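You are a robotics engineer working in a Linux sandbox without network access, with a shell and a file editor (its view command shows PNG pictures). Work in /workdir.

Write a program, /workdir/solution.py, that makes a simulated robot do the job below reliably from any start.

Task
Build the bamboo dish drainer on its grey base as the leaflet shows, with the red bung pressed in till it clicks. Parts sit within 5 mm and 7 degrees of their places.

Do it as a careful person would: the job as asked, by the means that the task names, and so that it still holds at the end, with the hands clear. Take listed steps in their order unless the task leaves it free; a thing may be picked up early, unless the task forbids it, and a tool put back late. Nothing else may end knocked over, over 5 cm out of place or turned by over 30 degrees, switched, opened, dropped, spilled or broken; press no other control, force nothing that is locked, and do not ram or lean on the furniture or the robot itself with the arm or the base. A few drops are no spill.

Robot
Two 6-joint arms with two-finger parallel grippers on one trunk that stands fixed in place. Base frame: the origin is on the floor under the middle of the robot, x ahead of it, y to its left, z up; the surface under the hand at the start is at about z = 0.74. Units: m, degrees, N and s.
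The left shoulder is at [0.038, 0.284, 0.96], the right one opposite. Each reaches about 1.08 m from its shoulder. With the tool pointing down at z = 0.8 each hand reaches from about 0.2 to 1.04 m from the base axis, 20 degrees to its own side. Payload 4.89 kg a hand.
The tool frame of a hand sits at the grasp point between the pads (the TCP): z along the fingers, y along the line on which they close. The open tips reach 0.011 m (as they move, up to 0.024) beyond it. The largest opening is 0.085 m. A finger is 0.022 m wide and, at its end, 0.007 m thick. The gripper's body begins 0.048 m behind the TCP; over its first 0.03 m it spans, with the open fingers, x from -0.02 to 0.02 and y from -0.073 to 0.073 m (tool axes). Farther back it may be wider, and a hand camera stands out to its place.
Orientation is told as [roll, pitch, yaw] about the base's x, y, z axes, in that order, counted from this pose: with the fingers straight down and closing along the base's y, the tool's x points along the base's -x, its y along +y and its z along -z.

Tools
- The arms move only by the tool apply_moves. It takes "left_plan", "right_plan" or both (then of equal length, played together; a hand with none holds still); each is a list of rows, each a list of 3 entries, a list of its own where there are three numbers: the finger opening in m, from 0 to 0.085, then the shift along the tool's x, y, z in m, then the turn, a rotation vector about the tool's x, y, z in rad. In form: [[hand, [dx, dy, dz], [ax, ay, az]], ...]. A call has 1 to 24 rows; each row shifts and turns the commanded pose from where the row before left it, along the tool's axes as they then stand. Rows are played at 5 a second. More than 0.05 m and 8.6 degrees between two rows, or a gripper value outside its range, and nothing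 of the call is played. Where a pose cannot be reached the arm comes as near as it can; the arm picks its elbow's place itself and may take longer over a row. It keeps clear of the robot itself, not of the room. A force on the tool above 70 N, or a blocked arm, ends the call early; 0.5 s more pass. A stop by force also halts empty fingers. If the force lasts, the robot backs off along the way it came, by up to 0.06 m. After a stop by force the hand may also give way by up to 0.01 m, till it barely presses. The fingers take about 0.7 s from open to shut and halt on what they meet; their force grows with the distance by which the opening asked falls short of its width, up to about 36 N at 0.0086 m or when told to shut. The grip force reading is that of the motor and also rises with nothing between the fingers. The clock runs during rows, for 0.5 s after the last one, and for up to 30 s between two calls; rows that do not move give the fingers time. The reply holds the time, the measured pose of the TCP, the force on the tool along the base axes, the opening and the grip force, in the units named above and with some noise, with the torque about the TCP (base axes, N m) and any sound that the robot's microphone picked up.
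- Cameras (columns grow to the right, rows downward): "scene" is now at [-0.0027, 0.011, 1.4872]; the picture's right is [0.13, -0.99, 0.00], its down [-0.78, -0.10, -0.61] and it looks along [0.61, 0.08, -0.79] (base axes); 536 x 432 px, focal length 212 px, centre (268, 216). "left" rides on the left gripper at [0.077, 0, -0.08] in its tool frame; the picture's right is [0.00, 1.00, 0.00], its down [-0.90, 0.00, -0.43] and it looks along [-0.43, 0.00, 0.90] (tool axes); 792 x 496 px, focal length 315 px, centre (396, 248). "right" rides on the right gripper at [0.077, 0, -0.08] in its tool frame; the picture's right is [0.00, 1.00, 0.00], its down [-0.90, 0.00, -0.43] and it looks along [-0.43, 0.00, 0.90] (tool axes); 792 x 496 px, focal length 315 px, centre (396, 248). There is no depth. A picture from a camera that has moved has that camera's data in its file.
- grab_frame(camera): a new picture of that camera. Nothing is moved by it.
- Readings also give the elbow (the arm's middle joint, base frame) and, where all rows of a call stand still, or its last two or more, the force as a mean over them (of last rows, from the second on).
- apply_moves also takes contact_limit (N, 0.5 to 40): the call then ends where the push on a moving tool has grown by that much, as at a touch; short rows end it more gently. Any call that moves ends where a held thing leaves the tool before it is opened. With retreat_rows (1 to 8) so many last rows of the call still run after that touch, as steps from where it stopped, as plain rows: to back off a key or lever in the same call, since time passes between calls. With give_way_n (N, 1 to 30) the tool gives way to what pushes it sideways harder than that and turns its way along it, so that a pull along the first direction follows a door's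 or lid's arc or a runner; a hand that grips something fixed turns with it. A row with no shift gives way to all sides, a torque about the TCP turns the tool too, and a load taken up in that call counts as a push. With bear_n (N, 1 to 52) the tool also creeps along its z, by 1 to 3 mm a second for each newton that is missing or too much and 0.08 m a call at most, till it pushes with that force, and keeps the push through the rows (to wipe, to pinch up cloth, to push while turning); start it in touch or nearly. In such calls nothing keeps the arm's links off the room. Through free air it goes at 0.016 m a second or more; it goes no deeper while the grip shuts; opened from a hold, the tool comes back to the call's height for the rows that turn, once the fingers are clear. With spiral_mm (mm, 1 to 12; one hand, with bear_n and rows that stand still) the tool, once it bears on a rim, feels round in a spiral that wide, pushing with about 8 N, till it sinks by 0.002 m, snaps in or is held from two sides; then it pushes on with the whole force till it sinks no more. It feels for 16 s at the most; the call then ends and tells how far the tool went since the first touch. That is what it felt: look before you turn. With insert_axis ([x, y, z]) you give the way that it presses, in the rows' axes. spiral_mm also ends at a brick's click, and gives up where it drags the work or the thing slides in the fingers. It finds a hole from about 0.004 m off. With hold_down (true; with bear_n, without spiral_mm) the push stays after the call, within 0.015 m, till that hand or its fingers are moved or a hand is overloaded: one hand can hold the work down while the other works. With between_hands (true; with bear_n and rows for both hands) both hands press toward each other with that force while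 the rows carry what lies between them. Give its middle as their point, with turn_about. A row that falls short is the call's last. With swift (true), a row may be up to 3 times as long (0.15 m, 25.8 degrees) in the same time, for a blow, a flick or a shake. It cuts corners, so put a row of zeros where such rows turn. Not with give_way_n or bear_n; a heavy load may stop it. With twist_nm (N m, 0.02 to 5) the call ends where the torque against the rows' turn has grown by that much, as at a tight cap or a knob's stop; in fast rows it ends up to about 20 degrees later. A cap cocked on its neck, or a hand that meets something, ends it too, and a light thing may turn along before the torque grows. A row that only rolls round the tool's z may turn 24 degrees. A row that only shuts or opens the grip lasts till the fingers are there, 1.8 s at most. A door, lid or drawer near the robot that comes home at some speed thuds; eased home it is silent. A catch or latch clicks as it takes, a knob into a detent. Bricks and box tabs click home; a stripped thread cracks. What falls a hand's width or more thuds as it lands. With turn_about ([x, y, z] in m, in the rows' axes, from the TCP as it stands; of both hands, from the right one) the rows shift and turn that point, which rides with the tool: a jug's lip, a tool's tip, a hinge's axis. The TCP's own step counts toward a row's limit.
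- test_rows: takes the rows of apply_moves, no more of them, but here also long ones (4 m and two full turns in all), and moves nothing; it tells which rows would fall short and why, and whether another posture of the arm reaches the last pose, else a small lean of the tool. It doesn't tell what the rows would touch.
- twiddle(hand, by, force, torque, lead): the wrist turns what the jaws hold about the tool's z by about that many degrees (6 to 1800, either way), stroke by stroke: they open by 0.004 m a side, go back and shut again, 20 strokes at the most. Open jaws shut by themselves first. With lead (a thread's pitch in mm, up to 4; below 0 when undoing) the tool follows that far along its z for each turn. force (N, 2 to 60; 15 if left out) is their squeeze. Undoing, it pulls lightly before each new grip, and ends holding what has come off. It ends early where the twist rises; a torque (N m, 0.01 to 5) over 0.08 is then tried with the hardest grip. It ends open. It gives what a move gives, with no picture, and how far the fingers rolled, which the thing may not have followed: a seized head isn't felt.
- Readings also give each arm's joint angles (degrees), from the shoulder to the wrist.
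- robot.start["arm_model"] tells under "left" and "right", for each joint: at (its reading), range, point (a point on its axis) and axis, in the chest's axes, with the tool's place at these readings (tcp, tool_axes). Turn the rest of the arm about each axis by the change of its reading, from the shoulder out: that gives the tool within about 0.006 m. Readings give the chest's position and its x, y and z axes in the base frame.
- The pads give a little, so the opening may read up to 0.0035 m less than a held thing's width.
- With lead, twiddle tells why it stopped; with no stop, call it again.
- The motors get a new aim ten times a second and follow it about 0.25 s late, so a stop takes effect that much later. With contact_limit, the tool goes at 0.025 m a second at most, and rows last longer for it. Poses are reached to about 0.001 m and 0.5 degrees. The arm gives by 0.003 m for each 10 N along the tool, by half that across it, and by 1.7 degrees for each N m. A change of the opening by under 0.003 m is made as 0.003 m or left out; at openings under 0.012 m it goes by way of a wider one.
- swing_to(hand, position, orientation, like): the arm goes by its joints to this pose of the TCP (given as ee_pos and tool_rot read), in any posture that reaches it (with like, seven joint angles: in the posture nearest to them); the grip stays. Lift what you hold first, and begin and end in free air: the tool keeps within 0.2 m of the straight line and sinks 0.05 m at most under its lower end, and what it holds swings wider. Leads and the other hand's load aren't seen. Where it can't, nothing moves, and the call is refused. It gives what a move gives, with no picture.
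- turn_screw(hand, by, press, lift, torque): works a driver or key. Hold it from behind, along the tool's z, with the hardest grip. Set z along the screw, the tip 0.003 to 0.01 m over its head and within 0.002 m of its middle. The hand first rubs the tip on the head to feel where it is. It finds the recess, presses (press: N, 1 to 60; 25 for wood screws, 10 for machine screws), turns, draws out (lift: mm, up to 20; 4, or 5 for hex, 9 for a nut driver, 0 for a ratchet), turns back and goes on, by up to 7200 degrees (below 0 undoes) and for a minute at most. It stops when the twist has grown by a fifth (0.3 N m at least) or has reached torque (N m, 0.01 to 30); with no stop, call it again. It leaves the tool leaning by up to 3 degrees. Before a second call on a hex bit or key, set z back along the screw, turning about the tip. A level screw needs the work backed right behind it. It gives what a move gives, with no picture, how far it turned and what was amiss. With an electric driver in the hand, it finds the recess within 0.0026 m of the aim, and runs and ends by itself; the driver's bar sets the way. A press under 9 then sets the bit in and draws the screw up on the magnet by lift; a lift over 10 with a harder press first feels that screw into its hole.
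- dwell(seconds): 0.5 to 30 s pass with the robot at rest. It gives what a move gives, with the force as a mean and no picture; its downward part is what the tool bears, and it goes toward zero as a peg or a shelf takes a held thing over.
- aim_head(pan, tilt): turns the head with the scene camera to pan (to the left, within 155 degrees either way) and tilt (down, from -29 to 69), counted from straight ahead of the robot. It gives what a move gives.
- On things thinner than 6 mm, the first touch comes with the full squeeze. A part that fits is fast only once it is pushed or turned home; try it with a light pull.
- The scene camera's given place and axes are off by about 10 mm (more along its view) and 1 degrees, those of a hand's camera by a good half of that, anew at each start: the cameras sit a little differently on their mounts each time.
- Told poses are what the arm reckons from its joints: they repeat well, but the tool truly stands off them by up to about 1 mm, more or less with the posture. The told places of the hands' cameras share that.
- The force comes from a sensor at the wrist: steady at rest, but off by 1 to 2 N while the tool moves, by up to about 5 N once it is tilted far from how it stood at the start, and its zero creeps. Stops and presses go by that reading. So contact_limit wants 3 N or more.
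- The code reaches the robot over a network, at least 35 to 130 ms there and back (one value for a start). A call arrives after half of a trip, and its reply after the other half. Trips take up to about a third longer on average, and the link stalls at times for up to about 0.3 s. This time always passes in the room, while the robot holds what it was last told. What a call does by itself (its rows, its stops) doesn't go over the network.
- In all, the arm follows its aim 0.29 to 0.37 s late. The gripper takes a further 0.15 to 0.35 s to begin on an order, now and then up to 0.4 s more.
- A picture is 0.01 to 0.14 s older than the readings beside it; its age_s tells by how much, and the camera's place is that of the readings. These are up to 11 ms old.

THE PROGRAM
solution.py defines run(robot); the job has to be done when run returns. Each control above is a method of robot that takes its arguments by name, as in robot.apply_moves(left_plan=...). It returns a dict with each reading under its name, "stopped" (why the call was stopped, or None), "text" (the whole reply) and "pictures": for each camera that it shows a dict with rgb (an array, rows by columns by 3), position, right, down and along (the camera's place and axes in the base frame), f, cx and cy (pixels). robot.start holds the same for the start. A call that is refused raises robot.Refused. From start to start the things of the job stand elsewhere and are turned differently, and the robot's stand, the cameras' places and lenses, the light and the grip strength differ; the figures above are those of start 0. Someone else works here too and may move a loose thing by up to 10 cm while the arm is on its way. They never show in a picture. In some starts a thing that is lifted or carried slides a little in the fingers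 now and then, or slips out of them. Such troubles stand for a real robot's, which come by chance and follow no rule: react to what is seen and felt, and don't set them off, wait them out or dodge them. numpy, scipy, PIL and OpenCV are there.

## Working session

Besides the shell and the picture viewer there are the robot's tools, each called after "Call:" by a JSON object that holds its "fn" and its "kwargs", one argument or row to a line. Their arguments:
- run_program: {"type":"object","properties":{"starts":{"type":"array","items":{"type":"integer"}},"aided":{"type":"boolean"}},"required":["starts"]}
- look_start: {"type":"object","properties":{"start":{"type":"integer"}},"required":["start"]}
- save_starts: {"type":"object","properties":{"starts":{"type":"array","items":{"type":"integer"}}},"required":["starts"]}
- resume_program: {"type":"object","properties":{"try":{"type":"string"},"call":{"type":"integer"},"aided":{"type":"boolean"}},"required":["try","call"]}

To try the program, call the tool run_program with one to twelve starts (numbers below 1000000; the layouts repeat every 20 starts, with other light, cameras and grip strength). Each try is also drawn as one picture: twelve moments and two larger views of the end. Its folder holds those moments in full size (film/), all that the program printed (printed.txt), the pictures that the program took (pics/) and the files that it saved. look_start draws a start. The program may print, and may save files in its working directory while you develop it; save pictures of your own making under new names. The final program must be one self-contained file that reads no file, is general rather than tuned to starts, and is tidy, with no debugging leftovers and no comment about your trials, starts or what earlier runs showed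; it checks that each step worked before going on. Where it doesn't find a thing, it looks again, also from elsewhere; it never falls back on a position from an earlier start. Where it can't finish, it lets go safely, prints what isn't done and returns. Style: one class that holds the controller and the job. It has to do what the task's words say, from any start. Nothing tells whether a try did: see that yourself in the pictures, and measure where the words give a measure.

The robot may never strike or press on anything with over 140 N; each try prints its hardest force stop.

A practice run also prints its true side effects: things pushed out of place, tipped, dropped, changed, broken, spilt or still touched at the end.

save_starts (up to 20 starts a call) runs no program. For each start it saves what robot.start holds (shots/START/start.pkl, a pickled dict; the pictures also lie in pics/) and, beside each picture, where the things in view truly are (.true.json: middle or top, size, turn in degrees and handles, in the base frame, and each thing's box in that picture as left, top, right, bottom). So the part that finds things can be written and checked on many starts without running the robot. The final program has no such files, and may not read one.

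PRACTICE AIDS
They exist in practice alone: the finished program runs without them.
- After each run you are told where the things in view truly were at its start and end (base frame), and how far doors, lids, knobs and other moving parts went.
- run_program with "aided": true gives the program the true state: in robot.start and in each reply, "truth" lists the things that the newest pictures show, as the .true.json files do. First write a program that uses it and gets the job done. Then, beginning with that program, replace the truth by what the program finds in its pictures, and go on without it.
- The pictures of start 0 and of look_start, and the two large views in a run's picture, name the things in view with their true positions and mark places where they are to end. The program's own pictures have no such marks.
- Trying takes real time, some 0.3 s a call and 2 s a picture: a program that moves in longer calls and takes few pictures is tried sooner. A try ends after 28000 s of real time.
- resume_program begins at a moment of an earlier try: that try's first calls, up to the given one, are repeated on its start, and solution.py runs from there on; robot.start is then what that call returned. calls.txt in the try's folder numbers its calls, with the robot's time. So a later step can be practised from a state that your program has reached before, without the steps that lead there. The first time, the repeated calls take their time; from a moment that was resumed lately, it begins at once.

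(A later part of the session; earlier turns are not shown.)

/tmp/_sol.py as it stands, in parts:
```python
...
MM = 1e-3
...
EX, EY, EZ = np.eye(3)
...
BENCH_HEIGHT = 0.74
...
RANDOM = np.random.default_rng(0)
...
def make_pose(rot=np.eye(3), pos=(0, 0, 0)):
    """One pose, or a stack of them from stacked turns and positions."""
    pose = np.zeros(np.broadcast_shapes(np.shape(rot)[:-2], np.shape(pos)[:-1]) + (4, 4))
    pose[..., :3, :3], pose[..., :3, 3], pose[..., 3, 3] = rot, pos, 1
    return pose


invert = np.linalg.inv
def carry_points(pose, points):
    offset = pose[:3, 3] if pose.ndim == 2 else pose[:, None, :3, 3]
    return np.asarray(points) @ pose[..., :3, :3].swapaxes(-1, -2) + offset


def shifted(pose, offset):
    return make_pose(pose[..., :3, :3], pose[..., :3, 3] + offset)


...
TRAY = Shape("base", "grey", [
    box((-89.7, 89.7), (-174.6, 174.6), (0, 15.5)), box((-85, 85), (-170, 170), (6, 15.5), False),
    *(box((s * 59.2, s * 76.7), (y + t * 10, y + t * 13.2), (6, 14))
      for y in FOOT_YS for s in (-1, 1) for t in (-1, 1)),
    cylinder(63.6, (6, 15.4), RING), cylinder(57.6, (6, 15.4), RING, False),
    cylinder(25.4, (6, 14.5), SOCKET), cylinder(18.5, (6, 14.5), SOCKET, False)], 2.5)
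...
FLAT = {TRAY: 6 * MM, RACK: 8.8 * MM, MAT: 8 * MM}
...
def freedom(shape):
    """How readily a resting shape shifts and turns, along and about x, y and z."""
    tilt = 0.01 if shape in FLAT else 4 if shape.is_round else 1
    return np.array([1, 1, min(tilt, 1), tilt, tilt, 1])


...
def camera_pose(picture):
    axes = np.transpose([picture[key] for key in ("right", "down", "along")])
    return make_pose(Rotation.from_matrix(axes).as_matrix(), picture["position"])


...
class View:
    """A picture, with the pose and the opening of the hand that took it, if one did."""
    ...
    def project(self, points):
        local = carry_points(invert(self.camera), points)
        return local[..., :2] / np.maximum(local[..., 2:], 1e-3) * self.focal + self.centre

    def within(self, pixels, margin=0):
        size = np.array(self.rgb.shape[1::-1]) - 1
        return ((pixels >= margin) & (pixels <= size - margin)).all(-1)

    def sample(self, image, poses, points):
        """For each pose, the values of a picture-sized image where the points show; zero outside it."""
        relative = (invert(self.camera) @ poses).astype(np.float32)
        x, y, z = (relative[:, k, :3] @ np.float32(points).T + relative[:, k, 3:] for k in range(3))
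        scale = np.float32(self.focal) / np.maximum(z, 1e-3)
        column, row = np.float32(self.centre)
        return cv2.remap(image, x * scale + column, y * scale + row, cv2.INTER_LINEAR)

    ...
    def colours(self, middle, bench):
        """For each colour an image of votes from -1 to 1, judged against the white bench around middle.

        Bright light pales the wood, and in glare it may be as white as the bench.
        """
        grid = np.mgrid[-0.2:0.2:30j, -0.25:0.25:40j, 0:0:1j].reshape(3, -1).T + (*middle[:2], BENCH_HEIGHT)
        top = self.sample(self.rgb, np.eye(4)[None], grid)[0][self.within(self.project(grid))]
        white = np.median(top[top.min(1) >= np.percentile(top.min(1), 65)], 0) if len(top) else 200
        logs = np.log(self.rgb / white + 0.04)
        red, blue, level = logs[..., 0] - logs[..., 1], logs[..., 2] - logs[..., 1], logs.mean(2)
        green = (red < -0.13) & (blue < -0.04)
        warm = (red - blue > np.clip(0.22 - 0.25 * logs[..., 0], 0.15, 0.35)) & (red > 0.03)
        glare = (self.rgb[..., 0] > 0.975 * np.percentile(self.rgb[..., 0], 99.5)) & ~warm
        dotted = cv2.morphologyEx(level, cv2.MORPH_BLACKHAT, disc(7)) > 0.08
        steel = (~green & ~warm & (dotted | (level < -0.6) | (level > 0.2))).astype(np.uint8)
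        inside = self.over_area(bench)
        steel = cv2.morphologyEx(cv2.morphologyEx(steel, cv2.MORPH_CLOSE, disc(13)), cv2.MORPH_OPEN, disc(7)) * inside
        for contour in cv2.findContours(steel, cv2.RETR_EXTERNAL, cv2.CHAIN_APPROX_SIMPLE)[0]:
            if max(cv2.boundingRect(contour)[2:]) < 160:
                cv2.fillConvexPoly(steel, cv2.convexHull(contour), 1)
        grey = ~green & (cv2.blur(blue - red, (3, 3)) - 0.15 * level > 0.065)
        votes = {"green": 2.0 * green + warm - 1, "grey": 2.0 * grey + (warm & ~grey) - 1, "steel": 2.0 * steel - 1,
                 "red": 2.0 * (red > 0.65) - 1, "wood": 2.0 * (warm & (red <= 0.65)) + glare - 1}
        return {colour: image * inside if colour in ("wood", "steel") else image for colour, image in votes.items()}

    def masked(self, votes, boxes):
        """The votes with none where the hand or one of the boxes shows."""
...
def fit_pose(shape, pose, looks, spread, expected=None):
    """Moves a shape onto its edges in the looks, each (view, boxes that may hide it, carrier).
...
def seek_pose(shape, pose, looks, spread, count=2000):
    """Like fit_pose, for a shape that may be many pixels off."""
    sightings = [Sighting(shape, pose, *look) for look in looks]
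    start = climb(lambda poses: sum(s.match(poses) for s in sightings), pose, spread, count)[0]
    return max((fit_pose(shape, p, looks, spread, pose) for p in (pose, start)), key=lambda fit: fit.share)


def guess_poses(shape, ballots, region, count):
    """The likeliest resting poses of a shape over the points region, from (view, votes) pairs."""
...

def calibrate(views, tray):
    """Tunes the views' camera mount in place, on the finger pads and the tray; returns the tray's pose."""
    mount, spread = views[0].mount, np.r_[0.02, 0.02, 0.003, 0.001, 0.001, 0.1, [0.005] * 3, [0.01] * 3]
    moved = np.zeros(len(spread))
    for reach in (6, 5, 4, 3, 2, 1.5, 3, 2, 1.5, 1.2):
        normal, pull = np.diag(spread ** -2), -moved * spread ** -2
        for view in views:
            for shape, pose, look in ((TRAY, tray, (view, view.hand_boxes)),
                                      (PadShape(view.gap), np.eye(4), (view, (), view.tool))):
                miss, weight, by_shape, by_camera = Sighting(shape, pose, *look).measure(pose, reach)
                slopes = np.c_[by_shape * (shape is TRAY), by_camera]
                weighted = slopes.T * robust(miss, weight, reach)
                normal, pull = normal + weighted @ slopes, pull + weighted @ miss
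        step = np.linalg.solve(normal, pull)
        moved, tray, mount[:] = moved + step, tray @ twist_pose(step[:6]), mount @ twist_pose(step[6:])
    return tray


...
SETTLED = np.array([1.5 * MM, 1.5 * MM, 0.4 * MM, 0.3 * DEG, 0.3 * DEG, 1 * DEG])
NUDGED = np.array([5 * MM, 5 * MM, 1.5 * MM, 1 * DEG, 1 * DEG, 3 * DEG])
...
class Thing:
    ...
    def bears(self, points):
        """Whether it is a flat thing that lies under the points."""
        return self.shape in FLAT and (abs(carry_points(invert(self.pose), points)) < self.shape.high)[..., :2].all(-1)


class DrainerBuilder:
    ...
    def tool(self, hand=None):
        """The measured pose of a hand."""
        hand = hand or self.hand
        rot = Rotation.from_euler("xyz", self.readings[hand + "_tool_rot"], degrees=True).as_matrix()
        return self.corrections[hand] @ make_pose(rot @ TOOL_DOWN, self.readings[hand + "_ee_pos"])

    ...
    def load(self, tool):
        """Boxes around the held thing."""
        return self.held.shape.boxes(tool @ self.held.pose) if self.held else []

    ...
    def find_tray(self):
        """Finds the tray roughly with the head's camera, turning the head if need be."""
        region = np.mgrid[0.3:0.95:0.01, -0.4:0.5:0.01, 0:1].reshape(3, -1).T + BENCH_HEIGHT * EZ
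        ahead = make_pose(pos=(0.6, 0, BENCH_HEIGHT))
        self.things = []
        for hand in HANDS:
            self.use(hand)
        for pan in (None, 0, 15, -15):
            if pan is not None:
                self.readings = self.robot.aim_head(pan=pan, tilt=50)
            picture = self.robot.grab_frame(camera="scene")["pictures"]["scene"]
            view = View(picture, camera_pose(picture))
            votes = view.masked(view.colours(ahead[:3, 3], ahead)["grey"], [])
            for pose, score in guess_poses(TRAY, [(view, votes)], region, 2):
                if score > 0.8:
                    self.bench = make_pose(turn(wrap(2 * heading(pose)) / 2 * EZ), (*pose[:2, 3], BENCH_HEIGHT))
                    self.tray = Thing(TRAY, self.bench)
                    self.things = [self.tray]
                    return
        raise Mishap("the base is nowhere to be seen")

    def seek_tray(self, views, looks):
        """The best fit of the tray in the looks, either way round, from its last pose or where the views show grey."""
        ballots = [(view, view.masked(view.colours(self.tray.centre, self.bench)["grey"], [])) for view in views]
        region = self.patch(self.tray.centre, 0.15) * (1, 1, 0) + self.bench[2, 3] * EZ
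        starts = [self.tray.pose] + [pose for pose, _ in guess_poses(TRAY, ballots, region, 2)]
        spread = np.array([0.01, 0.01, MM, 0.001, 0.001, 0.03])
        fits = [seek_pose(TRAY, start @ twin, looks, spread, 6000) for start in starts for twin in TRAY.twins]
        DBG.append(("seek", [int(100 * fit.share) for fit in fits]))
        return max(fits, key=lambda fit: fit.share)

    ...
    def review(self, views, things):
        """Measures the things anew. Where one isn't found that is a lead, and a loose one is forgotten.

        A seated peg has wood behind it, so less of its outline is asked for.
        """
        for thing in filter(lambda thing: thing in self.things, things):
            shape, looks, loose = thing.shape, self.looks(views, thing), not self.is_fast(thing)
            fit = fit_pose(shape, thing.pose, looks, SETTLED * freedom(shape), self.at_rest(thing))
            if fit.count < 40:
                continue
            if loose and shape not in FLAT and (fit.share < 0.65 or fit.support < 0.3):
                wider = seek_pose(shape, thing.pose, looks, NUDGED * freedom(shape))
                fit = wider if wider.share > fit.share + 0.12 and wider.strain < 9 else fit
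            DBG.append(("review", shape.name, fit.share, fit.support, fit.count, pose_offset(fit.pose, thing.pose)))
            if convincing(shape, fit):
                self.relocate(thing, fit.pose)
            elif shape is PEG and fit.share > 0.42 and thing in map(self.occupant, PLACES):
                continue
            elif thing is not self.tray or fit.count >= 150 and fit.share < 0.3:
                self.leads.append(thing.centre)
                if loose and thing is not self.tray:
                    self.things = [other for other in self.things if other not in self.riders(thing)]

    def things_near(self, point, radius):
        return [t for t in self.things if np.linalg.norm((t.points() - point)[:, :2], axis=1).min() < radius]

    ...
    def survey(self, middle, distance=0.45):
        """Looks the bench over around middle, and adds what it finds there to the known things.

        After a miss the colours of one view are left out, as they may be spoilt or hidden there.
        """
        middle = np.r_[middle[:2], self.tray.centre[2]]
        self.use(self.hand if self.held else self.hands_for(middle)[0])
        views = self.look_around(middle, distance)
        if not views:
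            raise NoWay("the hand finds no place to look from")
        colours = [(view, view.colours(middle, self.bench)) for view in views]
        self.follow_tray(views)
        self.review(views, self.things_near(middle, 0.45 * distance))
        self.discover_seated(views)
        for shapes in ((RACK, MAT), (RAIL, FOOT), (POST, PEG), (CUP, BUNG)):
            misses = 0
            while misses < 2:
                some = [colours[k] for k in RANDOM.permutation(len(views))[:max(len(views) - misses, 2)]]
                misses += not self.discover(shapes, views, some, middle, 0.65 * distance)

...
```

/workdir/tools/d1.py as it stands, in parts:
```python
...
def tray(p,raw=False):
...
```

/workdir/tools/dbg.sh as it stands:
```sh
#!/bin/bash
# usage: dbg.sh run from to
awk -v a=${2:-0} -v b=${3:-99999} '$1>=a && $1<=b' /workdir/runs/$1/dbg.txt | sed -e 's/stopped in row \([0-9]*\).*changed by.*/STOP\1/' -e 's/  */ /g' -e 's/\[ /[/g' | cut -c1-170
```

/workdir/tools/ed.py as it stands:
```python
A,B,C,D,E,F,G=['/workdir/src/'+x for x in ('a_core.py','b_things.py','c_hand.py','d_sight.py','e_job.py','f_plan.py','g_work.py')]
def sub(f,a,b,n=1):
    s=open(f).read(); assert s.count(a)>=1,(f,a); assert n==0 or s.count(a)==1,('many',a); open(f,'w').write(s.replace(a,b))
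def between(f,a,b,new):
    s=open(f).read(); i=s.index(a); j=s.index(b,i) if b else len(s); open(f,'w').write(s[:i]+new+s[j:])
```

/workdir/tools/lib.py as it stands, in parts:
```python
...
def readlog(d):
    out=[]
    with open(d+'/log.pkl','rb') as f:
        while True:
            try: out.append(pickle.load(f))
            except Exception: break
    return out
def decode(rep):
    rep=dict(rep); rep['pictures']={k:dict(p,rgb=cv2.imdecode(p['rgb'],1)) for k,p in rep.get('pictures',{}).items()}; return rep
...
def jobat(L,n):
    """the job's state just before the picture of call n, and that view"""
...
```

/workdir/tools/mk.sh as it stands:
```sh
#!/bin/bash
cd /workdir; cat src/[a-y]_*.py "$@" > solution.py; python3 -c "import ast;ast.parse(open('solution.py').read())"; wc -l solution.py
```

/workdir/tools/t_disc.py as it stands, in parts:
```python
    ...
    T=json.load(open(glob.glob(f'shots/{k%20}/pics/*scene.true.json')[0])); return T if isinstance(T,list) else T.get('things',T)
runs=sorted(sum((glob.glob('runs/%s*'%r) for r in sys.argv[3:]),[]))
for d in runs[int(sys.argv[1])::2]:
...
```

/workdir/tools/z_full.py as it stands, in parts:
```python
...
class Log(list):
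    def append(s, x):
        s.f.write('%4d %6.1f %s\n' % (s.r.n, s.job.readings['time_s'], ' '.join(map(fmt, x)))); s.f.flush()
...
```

View /workdir/v/a.png

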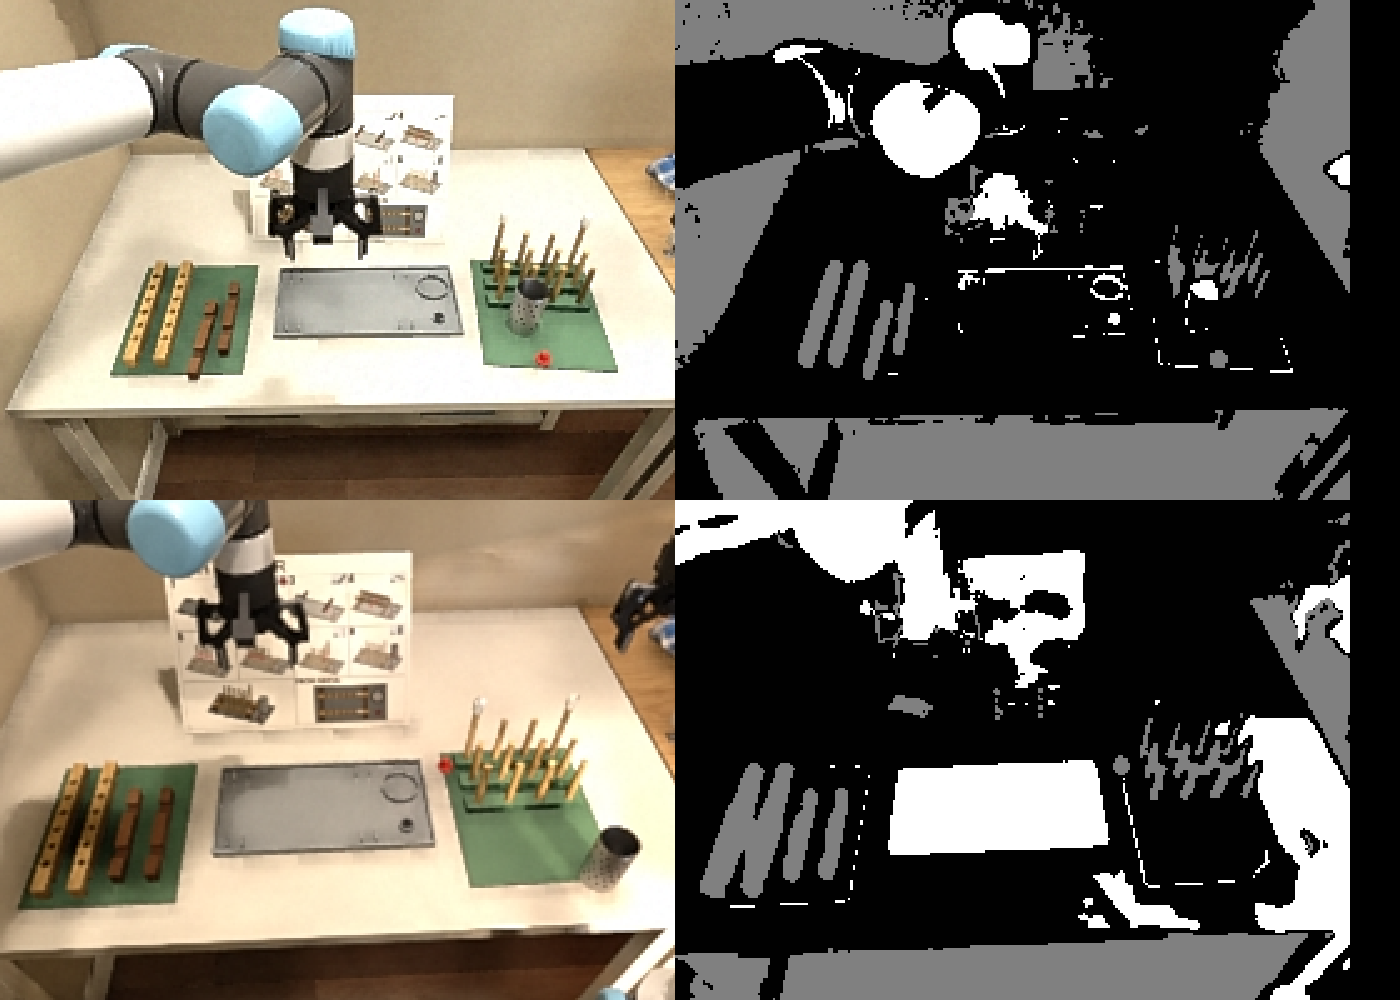

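```bash
cd /workdir && python3 - <<'EOF'
import glob,re,numpy as np
for d in sorted(glob.glob('runs/0[234]*/dbg.txt')):
    L=open(d).read().split('\n'); out=[]; first=None
    for l in L:
        if ' plan ' in l and first is None: first=int(l.split()[0])
        if 'review base' in l:
            v=[float(x) for x in re.findall(r'-?\d+\.?\d*',l)]
            if first is None: out.append('S(%.1f %.1f)'%(v[5],v[6]))
            elif len([o for o in out if o[0]!='S'])<4: out.append('%.2f(%.1f %.1f)'%(v[2],v[5],v[6]))
    big=any(abs(float(x))>1.3 for o in out for x in o[o.index('(')+1:-1].split())
    if big: print(d[5:-8],' '.join(out))
EOF
ls runs/0[234]*/dbg.txt | wc -l; tools/dbg.sh 040_start3080 41 100 | grep -v " peg \| post \| rail \| foot " | head -24;  tools/dbg.sh 040_start3043 41 110 | grep "foot\|TROUB" | head
```

```text
020_start308 S(2.7 1.5) 0.81(-0.6 -1.7) 0.79(-1.7 0.5) 0.85(0.4 0.4) 0.95(-0.9 -0.8)
020_start318 S(-1.7 1.3) 0.70(1.7 -1.3) 0.65(0.1 0.2) 0.88(0.1 -0.1) 0.89(-0.3 -0.2)
025_start400 S(1.3 -2.0) 0.79(-0.3 2.0) 0.74(-0.0 0.1) 0.83(-0.9 0.1) 0.85(0.2 0.2)
025_start405 S(0.7 -1.4) 0.86(-1.1 1.1) 0.66(-0.4 0.3) 0.86(0.5 -0.0) 0.53(0.5 -0.1)
025_start406 S(0.2 -1.1) 0.73(-0.1 1.7) 0.60(0.7 -0.3) 0.86(-0.4 -0.2) 0.90(-0.0 0.2)
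027_start400 S(1.3 -1.9)
027_start404 S(0.6 -1.5)
028_start400 S(1.4 -1.6) 0.89(-0.9 0.9) 0.87(-0.1 0.2) 0.85(-0.5 0.3) 0.83(0.2 0.5)
028_start404 S(0.7 -1.5) 0.88(-0.9 1.6) 0.69(-0.3 0.2) 0.96(0.6 -0.5) 0.96(0.1 -0.1)
030_start404 S(0.9 -1.6) 0.90(-1.1 1.2) 0.69(0.0 0.6) 0.96(0.4 -0.6) 0.97(-0.0 -0.0)
031_start500 S(1.6 -0.6) 0.74(-1.2 1.0) 0.80(0.0 0.6) 0.87(-0.3 -0.5) 0.70(0.6 -0.6)
031_start501 S(1.5 -0.8) 0.95(-1.1 0.0) 0.88(0.0 0.8) 0.63(-0.4 0.4) 0.90(0.4 -0.2)
031_start509 S(1.4 -1.1) 0.82(-0.6 1.1) 0.80(-0.7 0.1) 0.90(0.0 -0.0) 0.68(0.6 0.1)
031_start513 S(-0.2 -0.3) 0.84(-0.2 0.1) 0.78(0.7 0.9) 0.95(-0.4 -1.2) 0.86(0.3 1.7)
040_start3031 S(1.3 1.0) 0.77(-1.7 -1.6) 0.77(0.0 -0.0) 0.83(0.4 0.3) 0.88(-0.1 0.7)
040_start3043 S(-1.0 0.2) 0.74(0.7 -0.6) 0.95(0.2 1.6) 0.75(0.0 -1.0) 0.83(0.2 -0.2)
040_start3048 S(2.5 2.1) 0.57(-1.8 0.3) 0.68(-0.1 -0.3) 0.54(-0.2 0.6) 0.57(0.2 -0.2)
040_start3065 S(-0.3 -2.6) 0.80(-0.0 2.6) 0.84(0.6 0.5) 0.86(-0.2 0.0) 0.60(0.8 -0.4)
57
 41 89.6 review base 0.82 0.82 2736 [0.08 0.52 -0. 0. 0. -0.02]
 41 89.6 rack 0.83 2147 [598.24 -225.66 740.22][-0. -0. 1.]
 41 89.6 cup 0.82 655 [525.09 -247.78 795.27][0. -0. 1.]
 41 89.6 bung 0.82 555 [431.55 -319.86 752.21][-0.92 -0.02 -0.38]
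 41 89.6 plan STAGE bung right c13.7 w14 open [28, 28] at [431.55 -319.86 752.21] | lean 7 roll 8 | lean 28 roll 38
 44 105.1 review bung 0.65 0.38 189 [2.09 -0.7 -0.05 0.15 -0.17 -0.25]
 50 115.3 grip bung 0.74 0.69 72 [-1.31 0.06 1.41 -0. -0.27 0.02]
 51 119.5 press 3 [-0.18 0.2 -2.71 0.27 -0.08 0.03] [0.5, 0.3, 0.8] STOP13
 54 122.4 review bung 0.59 0.32 180 [-0.07 -7.2 -1.56 1. 0.14 -0.28]
 54 122.4 plan bung left c8.8 w14 open [28, 28] at [453.14 106.79 750.29] | lean 51 roll -36 | lean 15 roll -1
 58 132.0 review bung 0.49 0.40 174 [-0.55 0.84 -0.03 -0.27 0.06 0.08]
 61 137.0 TROUBLE the fingers have missed the bung
 72 154.9 review base 0.84 0.79 3132 [-0.9 -0.71 -0. 0. -0. -0.01]
 72 154.9 review bung 0.44 0.44 540 [-0.88 -0.68 -0.5 0.15 -0.36 -0.56]
 72 154.9 bung 0.88 453 [451.34 106.22 752.94][0.04 -0.93 -0.38]
 72 154.9 plan STAGE bung right c13.0 w14 open [28, 28] at [451.34 106.22 752.94] | lean 7 roll -126 | lean 40 roll 63
 76 168.2 review bung 0.80 0.67 171 [0.55 -0.87 -0.04 0.66 -0.02 0.1 ]
 83 182.0 grip bung 0.68 0.62 148 [-0.09 -0.06 0.93 -0. -0.02 -0.02]
 84 185.8 press 3 [0.45 0.58 -0.2 0.02 0.13 0.03] [1.5, 0.0, -0.1] STOP12
 87 188.7 review bung 0.96 0.93 137 [0.34 -3.32 0.27 3.17 -0.02 0.02]
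 97 202.8 review base 0.90 0.84 3837 [0.49 0.24 -0. -0. 0. 0.02]
 97 202.8 review bung 0.82 0.76 457 [-1.63 0.37 -0.34 0.24 0.19 -0.27]
 97 202.8 plan bung left c8.1 w14 open [28, 28] at [640.1 101.3 757.78] | lean 62 roll 78 | lean 0 roll -16
 57 122.4 plan foot 1 left c1.0 w18 open [32, 32] at [579.3 315.99 759.79] | lean 0 roll -3 | lean 0 roll 9
 61 132.4 review foot 0.03 0.02 250 [-0.01 -0.28 -0.01 0. 0.01 -0.04]
 61 132.4 TROUBLE the foot is no longer where it was
 71 144.7 foot 0.96 766 [633.71 390.16 759.02][-0. 0. 1.]
 71 144.7 plan foot 1 left c5.1 w18 open [23, 32] at [587.81 507.84 759.79] | lean 0 roll -23 | lean 0 roll 9
 74 153.2 review foot 0.99 0.94 250 [0.17 -0.37 -0.84 0.04 0.08 0.01]
 80 162.1 grip foot 0.98 0.96 192 [0.25 0.07 0.56 0.14 0.04 -0.14]
 84 169.3 review foot 0.96 0.88 250 [0.91 -0.27 -0.48 -0.04 0.06 -0.08]
 84 169.3 plan STAGE foot left c3.9 w63 open [77, 77] at [633.71 390.16 759.79] | lean 0 roll 81 | lean 0 roll 28
 87 178.9 review foot 0.98 0.94 266 [0.11 -0.09 -0.93 0.03 -0. -0.05]
```

```bash
cd /workdir && cat > tools/t_traywide.py <<'EOF'
exec(open('/workdir/tools/lib.py').read())
out=[]
for d in sorted(glob.glob('runs/040*')+glob.glob('runs/031*'))[int(sys.argv[1])::2]:
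    L=readlog(d)
    for n in range(len(L)):
        if L[n][0]!='grab_frame' or 'snap' not in L[n][2] or not L[n][2]['snap']['held'] or L[n][1]['camera']=='scene': continue
        if L[n][2]['snap']['held'][0] not in ('bung','foot','cup'): continue
        job,v=jobat(L,n)
        if not job.tray.bears(v.tool[:3,3]) or v.tool[2,3]>0.93: continue
        looks=job.looks([v],job.tray); ref=job.bench
        base=fit_pose(TRAY,ref,looks,SETTLED*freedom(TRAY))
        if base.count<40: continue
        spot=carry_points(invert(ref),v.tool[:3,3])*(1,1,0)
        for r in (0,1.5,2.5,3.5,5):
            a=RANDOM.uniform(0,7); p=shifted(ref,r*MM*np.array([np.cos(a),np.sin(a),0]))
            f=fit_pose(TRAY,p,looks,SETTLED*freedom(TRAY)); w=seek_pose(TRAY,p,looks,NUDGED*freedom(TRAY))
            e=lambda x:np.linalg.norm((carry_points(x.pose,spot)-carry_points(base.pose,spot))[:2])*1000
            out.append((r,base.share,f.share,f.support,e(f),w.share,w.support,w.strain,e(w),f.count))
np.save('/tmp/tw%s.npy'%sys.argv[1],np.array(out))
EOF
time (OMP_NUM_THREADS=1 python3 tools/t_traywide.py 0 & OMP_NUM_THREADS=1 python3 tools/t_traywide.py 1; wait); python3 - <<'EOF'
import numpy as np
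X=np.vstack([np.load('/tmp/tw%d.npy'%k) for k in (0,1)]); print(len(X)//5,'base share pct',np.percentile(X[:,1],[0,5,25,50]).round(2))
for name,trig,gain in (('none',-1,9),('<.65 +.12',.65,.12),('<.7 +.08',.7,.08),('<.75 +.08',.75,.08),('<.8 +.05',.8,.05),('always +.05',1,.05),('always 0',1,0)):
    use=((X[:,2]<trig)|((X[:,3]<.3)&(trig>0)))&(X[:,5]>X[:,2]+gain)&(X[:,7]<9); e=np.where(use,X[:,8],X[:,4])
    print('%-12s'%name,' '.join('r%.1f: %.2f/%.2f'%(r,(e[X[:,0]==r]>.6).mean(),(e[X[:,0]==r]>1.2).mean()) for r in (0,1.5,2.5,3.5,5)))
EOF
```

```text
117 base share pct [0.46 0.55 0.66 0.78]
none         r0.0: 0.00/0.00 r1.5: 0.14/0.03 r2.5: 0.45/0.32 r3.5: 0.77/0.66 r5.0: 0.98/0.98
<.65 +.12    r0.0: 0.00/0.00 r1.5: 0.14/0.03 r2.5: 0.23/0.11 r3.5: 0.23/0.14 r5.0: 0.21/0.17
<.7 +.08     r0.0: 0.00/0.00 r1.5: 0.14/0.03 r2.5: 0.21/0.09 r3.5: 0.22/0.13 r5.0: 0.20/0.15
<.75 +.08    r0.0: 0.00/0.00 r1.5: 0.14/0.03 r2.5: 0.20/0.09 r3.5: 0.18/0.11 r5.0: 0.19/0.14
<.8 +.05     r0.0: 0.01/0.00 r1.5: 0.15/0.03 r2.5: 0.16/0.09 r3.5: 0.15/0.09 r5.0: 0.18/0.13
always +.05  r0.0: 0.01/0.00 r1.5: 0.15/0.03 r2.5: 0.16/0.09 r3.5: 0.15/0.09 r5.0: 0.18/0.13
always 0     r0.0: 0.03/0.00 r1.5: 0.15/0.03 r2.5: 0.09/0.03 r3.5: 0.13/0.07 r5.0: 0.16/0.11
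real	0m51.883s
user	1m33.963s
sys	0m0.725s
```

```bash
cd /workdir && cat > /tmp/e.py <<'EOF'
exec(open('/workdir/tools/ed.py').read())
sub(E,"            if loose and shape not in FLAT and (fit.share < 0.65 or fit.support < 0.3):","            if loose and (fit.share < 0.65 or fit.support < 0.3):")
sub(E,'''        self.review(views, self.things_near(middle, 0.45 * distance))
''','''        near = self.things_near(middle, 0.45 * distance)
        self.review(views, [thing for thing in near if thing is not self.tray or thing.bears(middle)])
''')
EOF
python3 /tmp/e.py; cat > tools/t_grey.py <<'EOF'
exec(open('/workdir/tools/lib.py').read())
region = np.mgrid[0.3:0.95:0.01, -0.4:0.5:0.01, 0:1].reshape(3, -1).T + BENCH_HEIGHT * EZ
ahead = make_pose(pos=(0.6, 0, BENCH_HEIGHT)); ref={}
def masks(view):
    grid = np.mgrid[-0.2:0.2:30j, -0.25:0.25:40j, 0:0:1j].reshape(3, -1).T + ahead[:3,3]
    top = view.sample(view.rgb, np.eye(4)[None], grid)[0][view.within(view.project(grid))]
    white = np.median(top[top.min(1) >= np.percentile(top.min(1), 65)], 0)
    logs = np.log(view.rgb / white + 0.04)
    red, blue, level = logs[..., 0] - logs[..., 1], logs[..., 2] - logs[..., 1], logs.mean(2)
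    green = (red < -0.13) & (blue < -0.04)
    warm = (red - blue > np.clip(0.22 - 0.25 * logs[..., 0], 0.15, 0.35)) & (red > 0.03)
    out=[~green & (cv2.blur(blue - red, (3, 3)) - 0.15 * level > 0.065), ~green&~warm&(logs[...,0]<-0.06),~green&~warm&(logs[...,0]<-0.12),~green&~warm&(logs[...,0]<-0.25)]
    return white,[2.0*g+(warm&~g)-1 for g in out]
R=[]
ks=sorted(int(d.split('/')[-1]) for d in glob.glob('/workdir/shots/*'))
for k in [k for k in ks if k%2==int(sys.argv[1])][::2]+[3078]:
    p=pickle.load(open('/workdir/shots/%d/start.pkl'%k,'rb'))['pictures']['scene']
    w0=masks(View(p,camera_pose(p)))[0]; true=None
    for target in (0,250,275,300,330) if k!=3078 else (0,):
        q=dict(p,rgb=np.clip(p['rgb']*(target/w0[1] if target else 1),0,255))
        view=View(q,camera_pose(q)); white,ms=masks(view); row=[k,target,white.max(),white.min()]
        for m in ms:
            g=guess_poses(TRAY,[(view,view.masked(m,[]))],region,2)
            if true is None: true=g[0][0][:2,3] if g else np.array([.74,-.04])
            row+=[g[0][1],np.linalg.norm(g[0][0][:2,3]-true)*1000] if g else [0,999]
        R.append(row)
np.save('/tmp/tg%s.npy'%sys.argv[1],np.array(R))
EOF
time (OMP_NUM_THREADS=1 python3 tools/t_grey.py 0 & OMP_NUM_THREADS=1 python3 tools/t_grey.py 1; wait); python3 - <<'EOF'
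import numpy as np
np.set_printoptions(precision=2,suppress=True,linewidth=200)
X=np.vstack([np.load('/tmp/tg%d.npy'%k) for k in (0,1)]); print(X[X[:,0]==3078][0])
for t in (0,250,275,300,330):
    Y=X[X[:,1]==t]; print(t,len(Y),' | '.join('good %.2f bad %.2f'%(((Y[:,4+2*i]>.8)&(Y[:,5+2*i]<20)).mean(),((Y[:,4+2*i]>.8)&(Y[:,5+2*i]>=20)).mean()) for i in range(4)))
EOF
```

```text
[3078.      0.    254.2   237.83    0.    999.      1.18   21.31    1.38    8.74    0.74  657.64]
0 82 good 0.98 bad 0.00 | good 0.56 bad 0.44 | good 0.89 bad 0.11 | good 0.88 bad 0.06
250 80 good 0.90 bad 0.01 | good 0.71 bad 0.29 | good 0.94 bad 0.06 | good 0.88 bad 0.06
275 80 good 0.09 bad 0.03 | good 0.96 bad 0.04 | good 0.95 bad 0.04 | good 0.07 bad 0.30
300 80 good 0.06 bad 0.00 | good 0.85 bad 0.10 | good 0.49 bad 0.29 | good 0.00 bad 0.12
330 80 good 0.03 bad 0.00 | good 0.26 bad 0.21 | good 0.01 bad 0.12 | good 0.00 bad 0.14
real	0m31.252s
user	0m53.550s
sys	0m0.993s
```

```bash
cd /workdir && cat > /tmp/e.py <<'EOF'
exec(open('/workdir/tools/ed.py').read())
between(D,'        grey = ~green & (cv2.blur(blue - red','        return {colour: image * inside','''        grey = ~green & (cv2.blur(blue - red, (3, 3)) - 0.15 * level > 0.065)
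        votes = {"green": 2.0 * green + warm - 1, "grey": 2.0 * grey + (warm & ~grey) - 1, "steel": 2.0 * steel - 1,
                 "dull": 2.0 * (~green & ~warm & (logs[..., 0] < -0.09)) + warm - 1,
                 "red": 2.0 * (red > 0.65) - 1, "wood": 2.0 * (warm & (red <= 0.65)) + glare - 1}
''')
sub(D,'''def calibrate(views, tray):
''','''def guess_tray(views, bench, region):
    """The likeliest poses of the tray: first by its tint, then by its darkness, which also shows on a glaring bench."""
    colours = [(view, view.colours(region.mean(0), bench)) for view in views]
    ballots = ([(view, view.masked(votes[colour], [])) for view, votes in colours] for colour in ("grey", "dull"))
    return [guess for ballot in ballots for guess in guess_poses(TRAY, ballot, region, 2)]


def calibrate(views, tray):
''')
sub(E,'''            view = View(picture, camera_pose(picture))
            votes = view.masked(view.colours(ahead[:3, 3], ahead)["grey"], [])
            for pose, score in guess_poses(TRAY, [(view, votes)], region, 2):
''','''            for pose, score in guess_tray([View(picture, camera_pose(picture))], ahead, region):
''')
sub(E,'''        ballots = [(view, view.masked(view.colours(self.tray.centre, self.bench)["grey"], [])) for view in views]
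''','')
sub(E,"for pose, _ in guess_poses(TRAY, ballots, region, 2)]","for pose, _ in guess_tray(views, self.bench, region)]")
EOF
python3 /tmp/e.py; python3 - <<'EOF'
s=open('/workdir/tools/t_disc.py').read()
s=s.replace("runs=sorted(","""GAIN=float(os.environ.get('GAIN',0))
if GAIN:
    _init=View.__init__
    def init(s,p,*a):
        w=np.percentile(p['rgb'][...,1],80)
        _init(s,dict(p,rgb=np.clip(p['rgb']*(GAIN/w),0,255).round()),*a)
    View.__init__=init
runs=sorted(""")
open('/workdir/tools/t_disc.py','w').write(s)
EOF
cat > /tmp/t.py <<'EOF'
exec(open('/workdir/tools/lib.py').read())
for d in sorted(glob.glob('runs/040*')):
    L=readlog(d); P=[n for n in range(len(L)) if L[n][0]=="grab_frame" and L[n][1]["camera"]!="scene"][:12]
    print(d[9:],[int(np.percentile(decode(L[n][2])['pictures'][L[n][1]['camera']]['rgb'][...,1],80)) for n in P])
EOF
python3 /tmp/t.py; (GAIN=265 OMP_NUM_THREADS=1 timeout 500 python3 tools/t_disc.py 0 1 040 > /tmp/o1 2>&1 &  GAIN=265 OMP_NUM_THREADS=1 timeout 500 python3 tools/t_disc.py 1 1 040 > /tmp/o2 2>&1; wait); cat /tmp/o1 /tmp/o2 | sort | cut -c1-190
```

```text
start1002 [165, 175, 163, 172, 180, 181, 151, 164, 154, 200, 200, 212]
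start3000 [183, 192, 177, 159, 162, 173, 155, 140, 129, 170, 197, 189]
start3001 [221, 204, 227, 246, 244, 237, 199, 217, 205, 198, 232, 196]
start3031 [173, 177, 196, 188, 178, 200, 151, 182, 176, 183, 196, 183]
start3043 [144, 144, 152, 170, 176, 176, 144, 142, 136, 162, 164, 163]
start3048 [164, 170, 155, 179, 173, 180, 148, 146, 152, 191, 176, 202]
start3056 [228, 251, 240, 243, 222, 224, 212, 226, 194, 250, 235, 251]
start3063 [172, 175, 164, 200, 177, 194, 153, 170, 152, 189, 208, 212]
start3065 [137, 162, 140, 145, 117, 127, 115, 122, 112, 165, 189, 184]
start3080 [145, 133, 132, 160, 148, 140, 140, 140, 125, 159, 153, 142]
start3089 [224, 210, 225, 216, 214, 198, 179, 178, 176, 206, 222, 208]
start3112 [193, 199, 190, 202, 185, 184, 161, 185, 179, 186, 194, 185]
040s1002 48 cal [74, 84] [-0.1  0.8 -0.7] {'post': 1} err [  2.5 148.4   0.5] bun83 cup79 foo97 mat87 peg85 pos87 rac78 rai96 up []
040s3000 50 cal [84, 84] [ 2.1 -0.3 -0.4] {} err [2.6 0.8 1.1] bun88 cup87 foo96 mat79 peg94 pos93 rac86 rai83 up [-0.4]
040s3001 47 cal [90, 91] [-0.7 -0.1 -0.7] {} err [0.9 1.  0.4] bun84 cup95 foo96 mat91 peg95 pos96 rac86 rai99 up [-0.4]
040s3031 37 cal [87, 93] [ 0.3 -1.3  0.6] {} err [0.9 2.1 0.1] bun85 cup89 foo97 mat99 peg97 pos95 rac85 rai99 up []
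040s3043 41 cal [88, 92] [ 0.9 -0.1  1.3] {} err [1.3 1.1 0.4] bun92 cup88 foo96 mat85 peg98 pos94 rac82 rai97 up []
040s3048 45 cal [83, 89] [-0.2 -0.3 -0.3] {} err [1.7 1.9 0.8] bun81 cup89 foo87 mat89 peg98 pos90 rac88 rai96 up []
040s3056 41 cal [80, 93] [ 1.2 -0.2  1.2] {} err [1.3 0.6 1. ] bun85 cup83 foo98 mat93 peg99 pos96 rac81 rai98 up []
040s3063 45 cal [82, 93] [-0.6 -1.3  0.3] {} err [0.7 0.9 0.3] bun90 cup83 foo96 mat82 peg97 pos91 rac86 rai98 up []
040s3065 47 cal [82, 89] [-0.9  1.  -0.5] {} err [2.  3.3 0.9] bun89 cup87 foo97 mat98 peg81 pos86 rac82 rai98 up []
040s3080 56 cal [81, 82] [ 0.1 -1.4 -1. ] {} err [1.6 1.5 0.1] bun84 cup86 foo96 mat90 peg96 pos94 rac83 rai74 up [-0.4]
040s3089 52 cal [77, 88] [ 0.5 -0.3 -0. ] {} err [1.1 1.  0.2] bun89 cup87 foo97 mat91 peg96 pos97 rac86 rai98 up [1.0]
040s3112 58 cal [85, 89] [-0.4  1.2  0.2] {'bung': 1} err [1.6 0.8 0.5] cup81 foo98 mat80 peg99 pos94 rac82 rai97 up []
```

```bash
cd /workdir && tools/mk.sh tools/z_dev.py tools/z_full.py; (OMP_NUM_THREADS=1 timeout 500 python3 tools/t_disc.py 0 1 040 > /tmp/o1 2>&1 &  OMP_NUM_THREADS=1 timeout 500 python3 tools/t_disc.py 1 1 040 > /tmp/o2 2>&1; wait); cat /tmp/o1 /tmp/o2 | sort | cut -c1-150
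```

```text
1854 solution.py
040s1002 42 cal [80, 88] [-0.1  0.8 -0.7] {} err [1.3 1.7 0.4] bun82 cup79 foo97 mat90 peg92 pos87 rac78 rai96 up []
040s3000 43 cal [86, 87] [ 2.  -0.2 -0.4] {} err [2.1 0.6 1.1] bun90 cup86 foo96 mat84 peg91 pos92 rac85 rai95 up [-0.4]
040s3001 38 cal [90, 94] [-0.7 -0.1 -0.7] {} err [0.9 1.1 0.5] bun85 cup94 foo96 mat93 peg98 pos96 rac86 rai100 up [-0.4]
040s3031 40 cal [87, 93] [ 0.3 -1.3  0.5] {} err [0.9 1.9 0.1] bun86 cup89 foo97 mat99 peg98 pos95 rac85 rai99 up []
040s3043 39 cal [88, 92] [ 0.9 -0.1  1.3] {} err [1.3 1.2 0.4] bun88 cup83 foo96 mat85 peg100 pos94 rac81 rai97 up []
040s3048 43 cal [83, 89] [-0.2 -0.3 -0.2] {} err [1.7 1.9 0.8] bun87 cup91 foo87 mat85 peg94 pos95 rac87 rai96 up []
040s3056 41 cal [87, 94] [ 1.2 -0.1  1.2] {} err [1.3 0.7 0.9] bun86 cup84 foo97 mat93 peg99 pos96 rac81 rai98 up []
040s3063 42 cal [82, 93] [-0.5 -1.2  0.3] {} err [0.6 0.9 0.3] bun88 cup84 foo96 mat84 peg98 pos91 rac85 rai97 up []
040s3065 44 cal [83, 90] [-0.9  1.  -0.5] {} err [1.9 3.3 0.9] bun89 cup88 foo97 mat98 peg86 pos92 rac83 rai98 up []
040s3080 42 cal [86, 87] [ 0.1 -1.3 -1. ] {} err [1.4 1.5 0.2] bun83 cup83 foo95 mat92 peg96 pos94 rac83 rai90 up [-0.4]
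040s3089 47 cal [83, 94] [ 0.4 -0.3 -0. ] {} err [1.1 1.  0.2] bun91 cup86 foo97 mat90 peg97 pos97 rac86 rai97 up [1.0]
040s3112 52 cal [83, 92] [-0.3  1.3  0.2] {'bung': 1} err [1.7 0.8 0.4] cup81 foo98 mat86 peg98 pos94 rac82 rai97 up []
```

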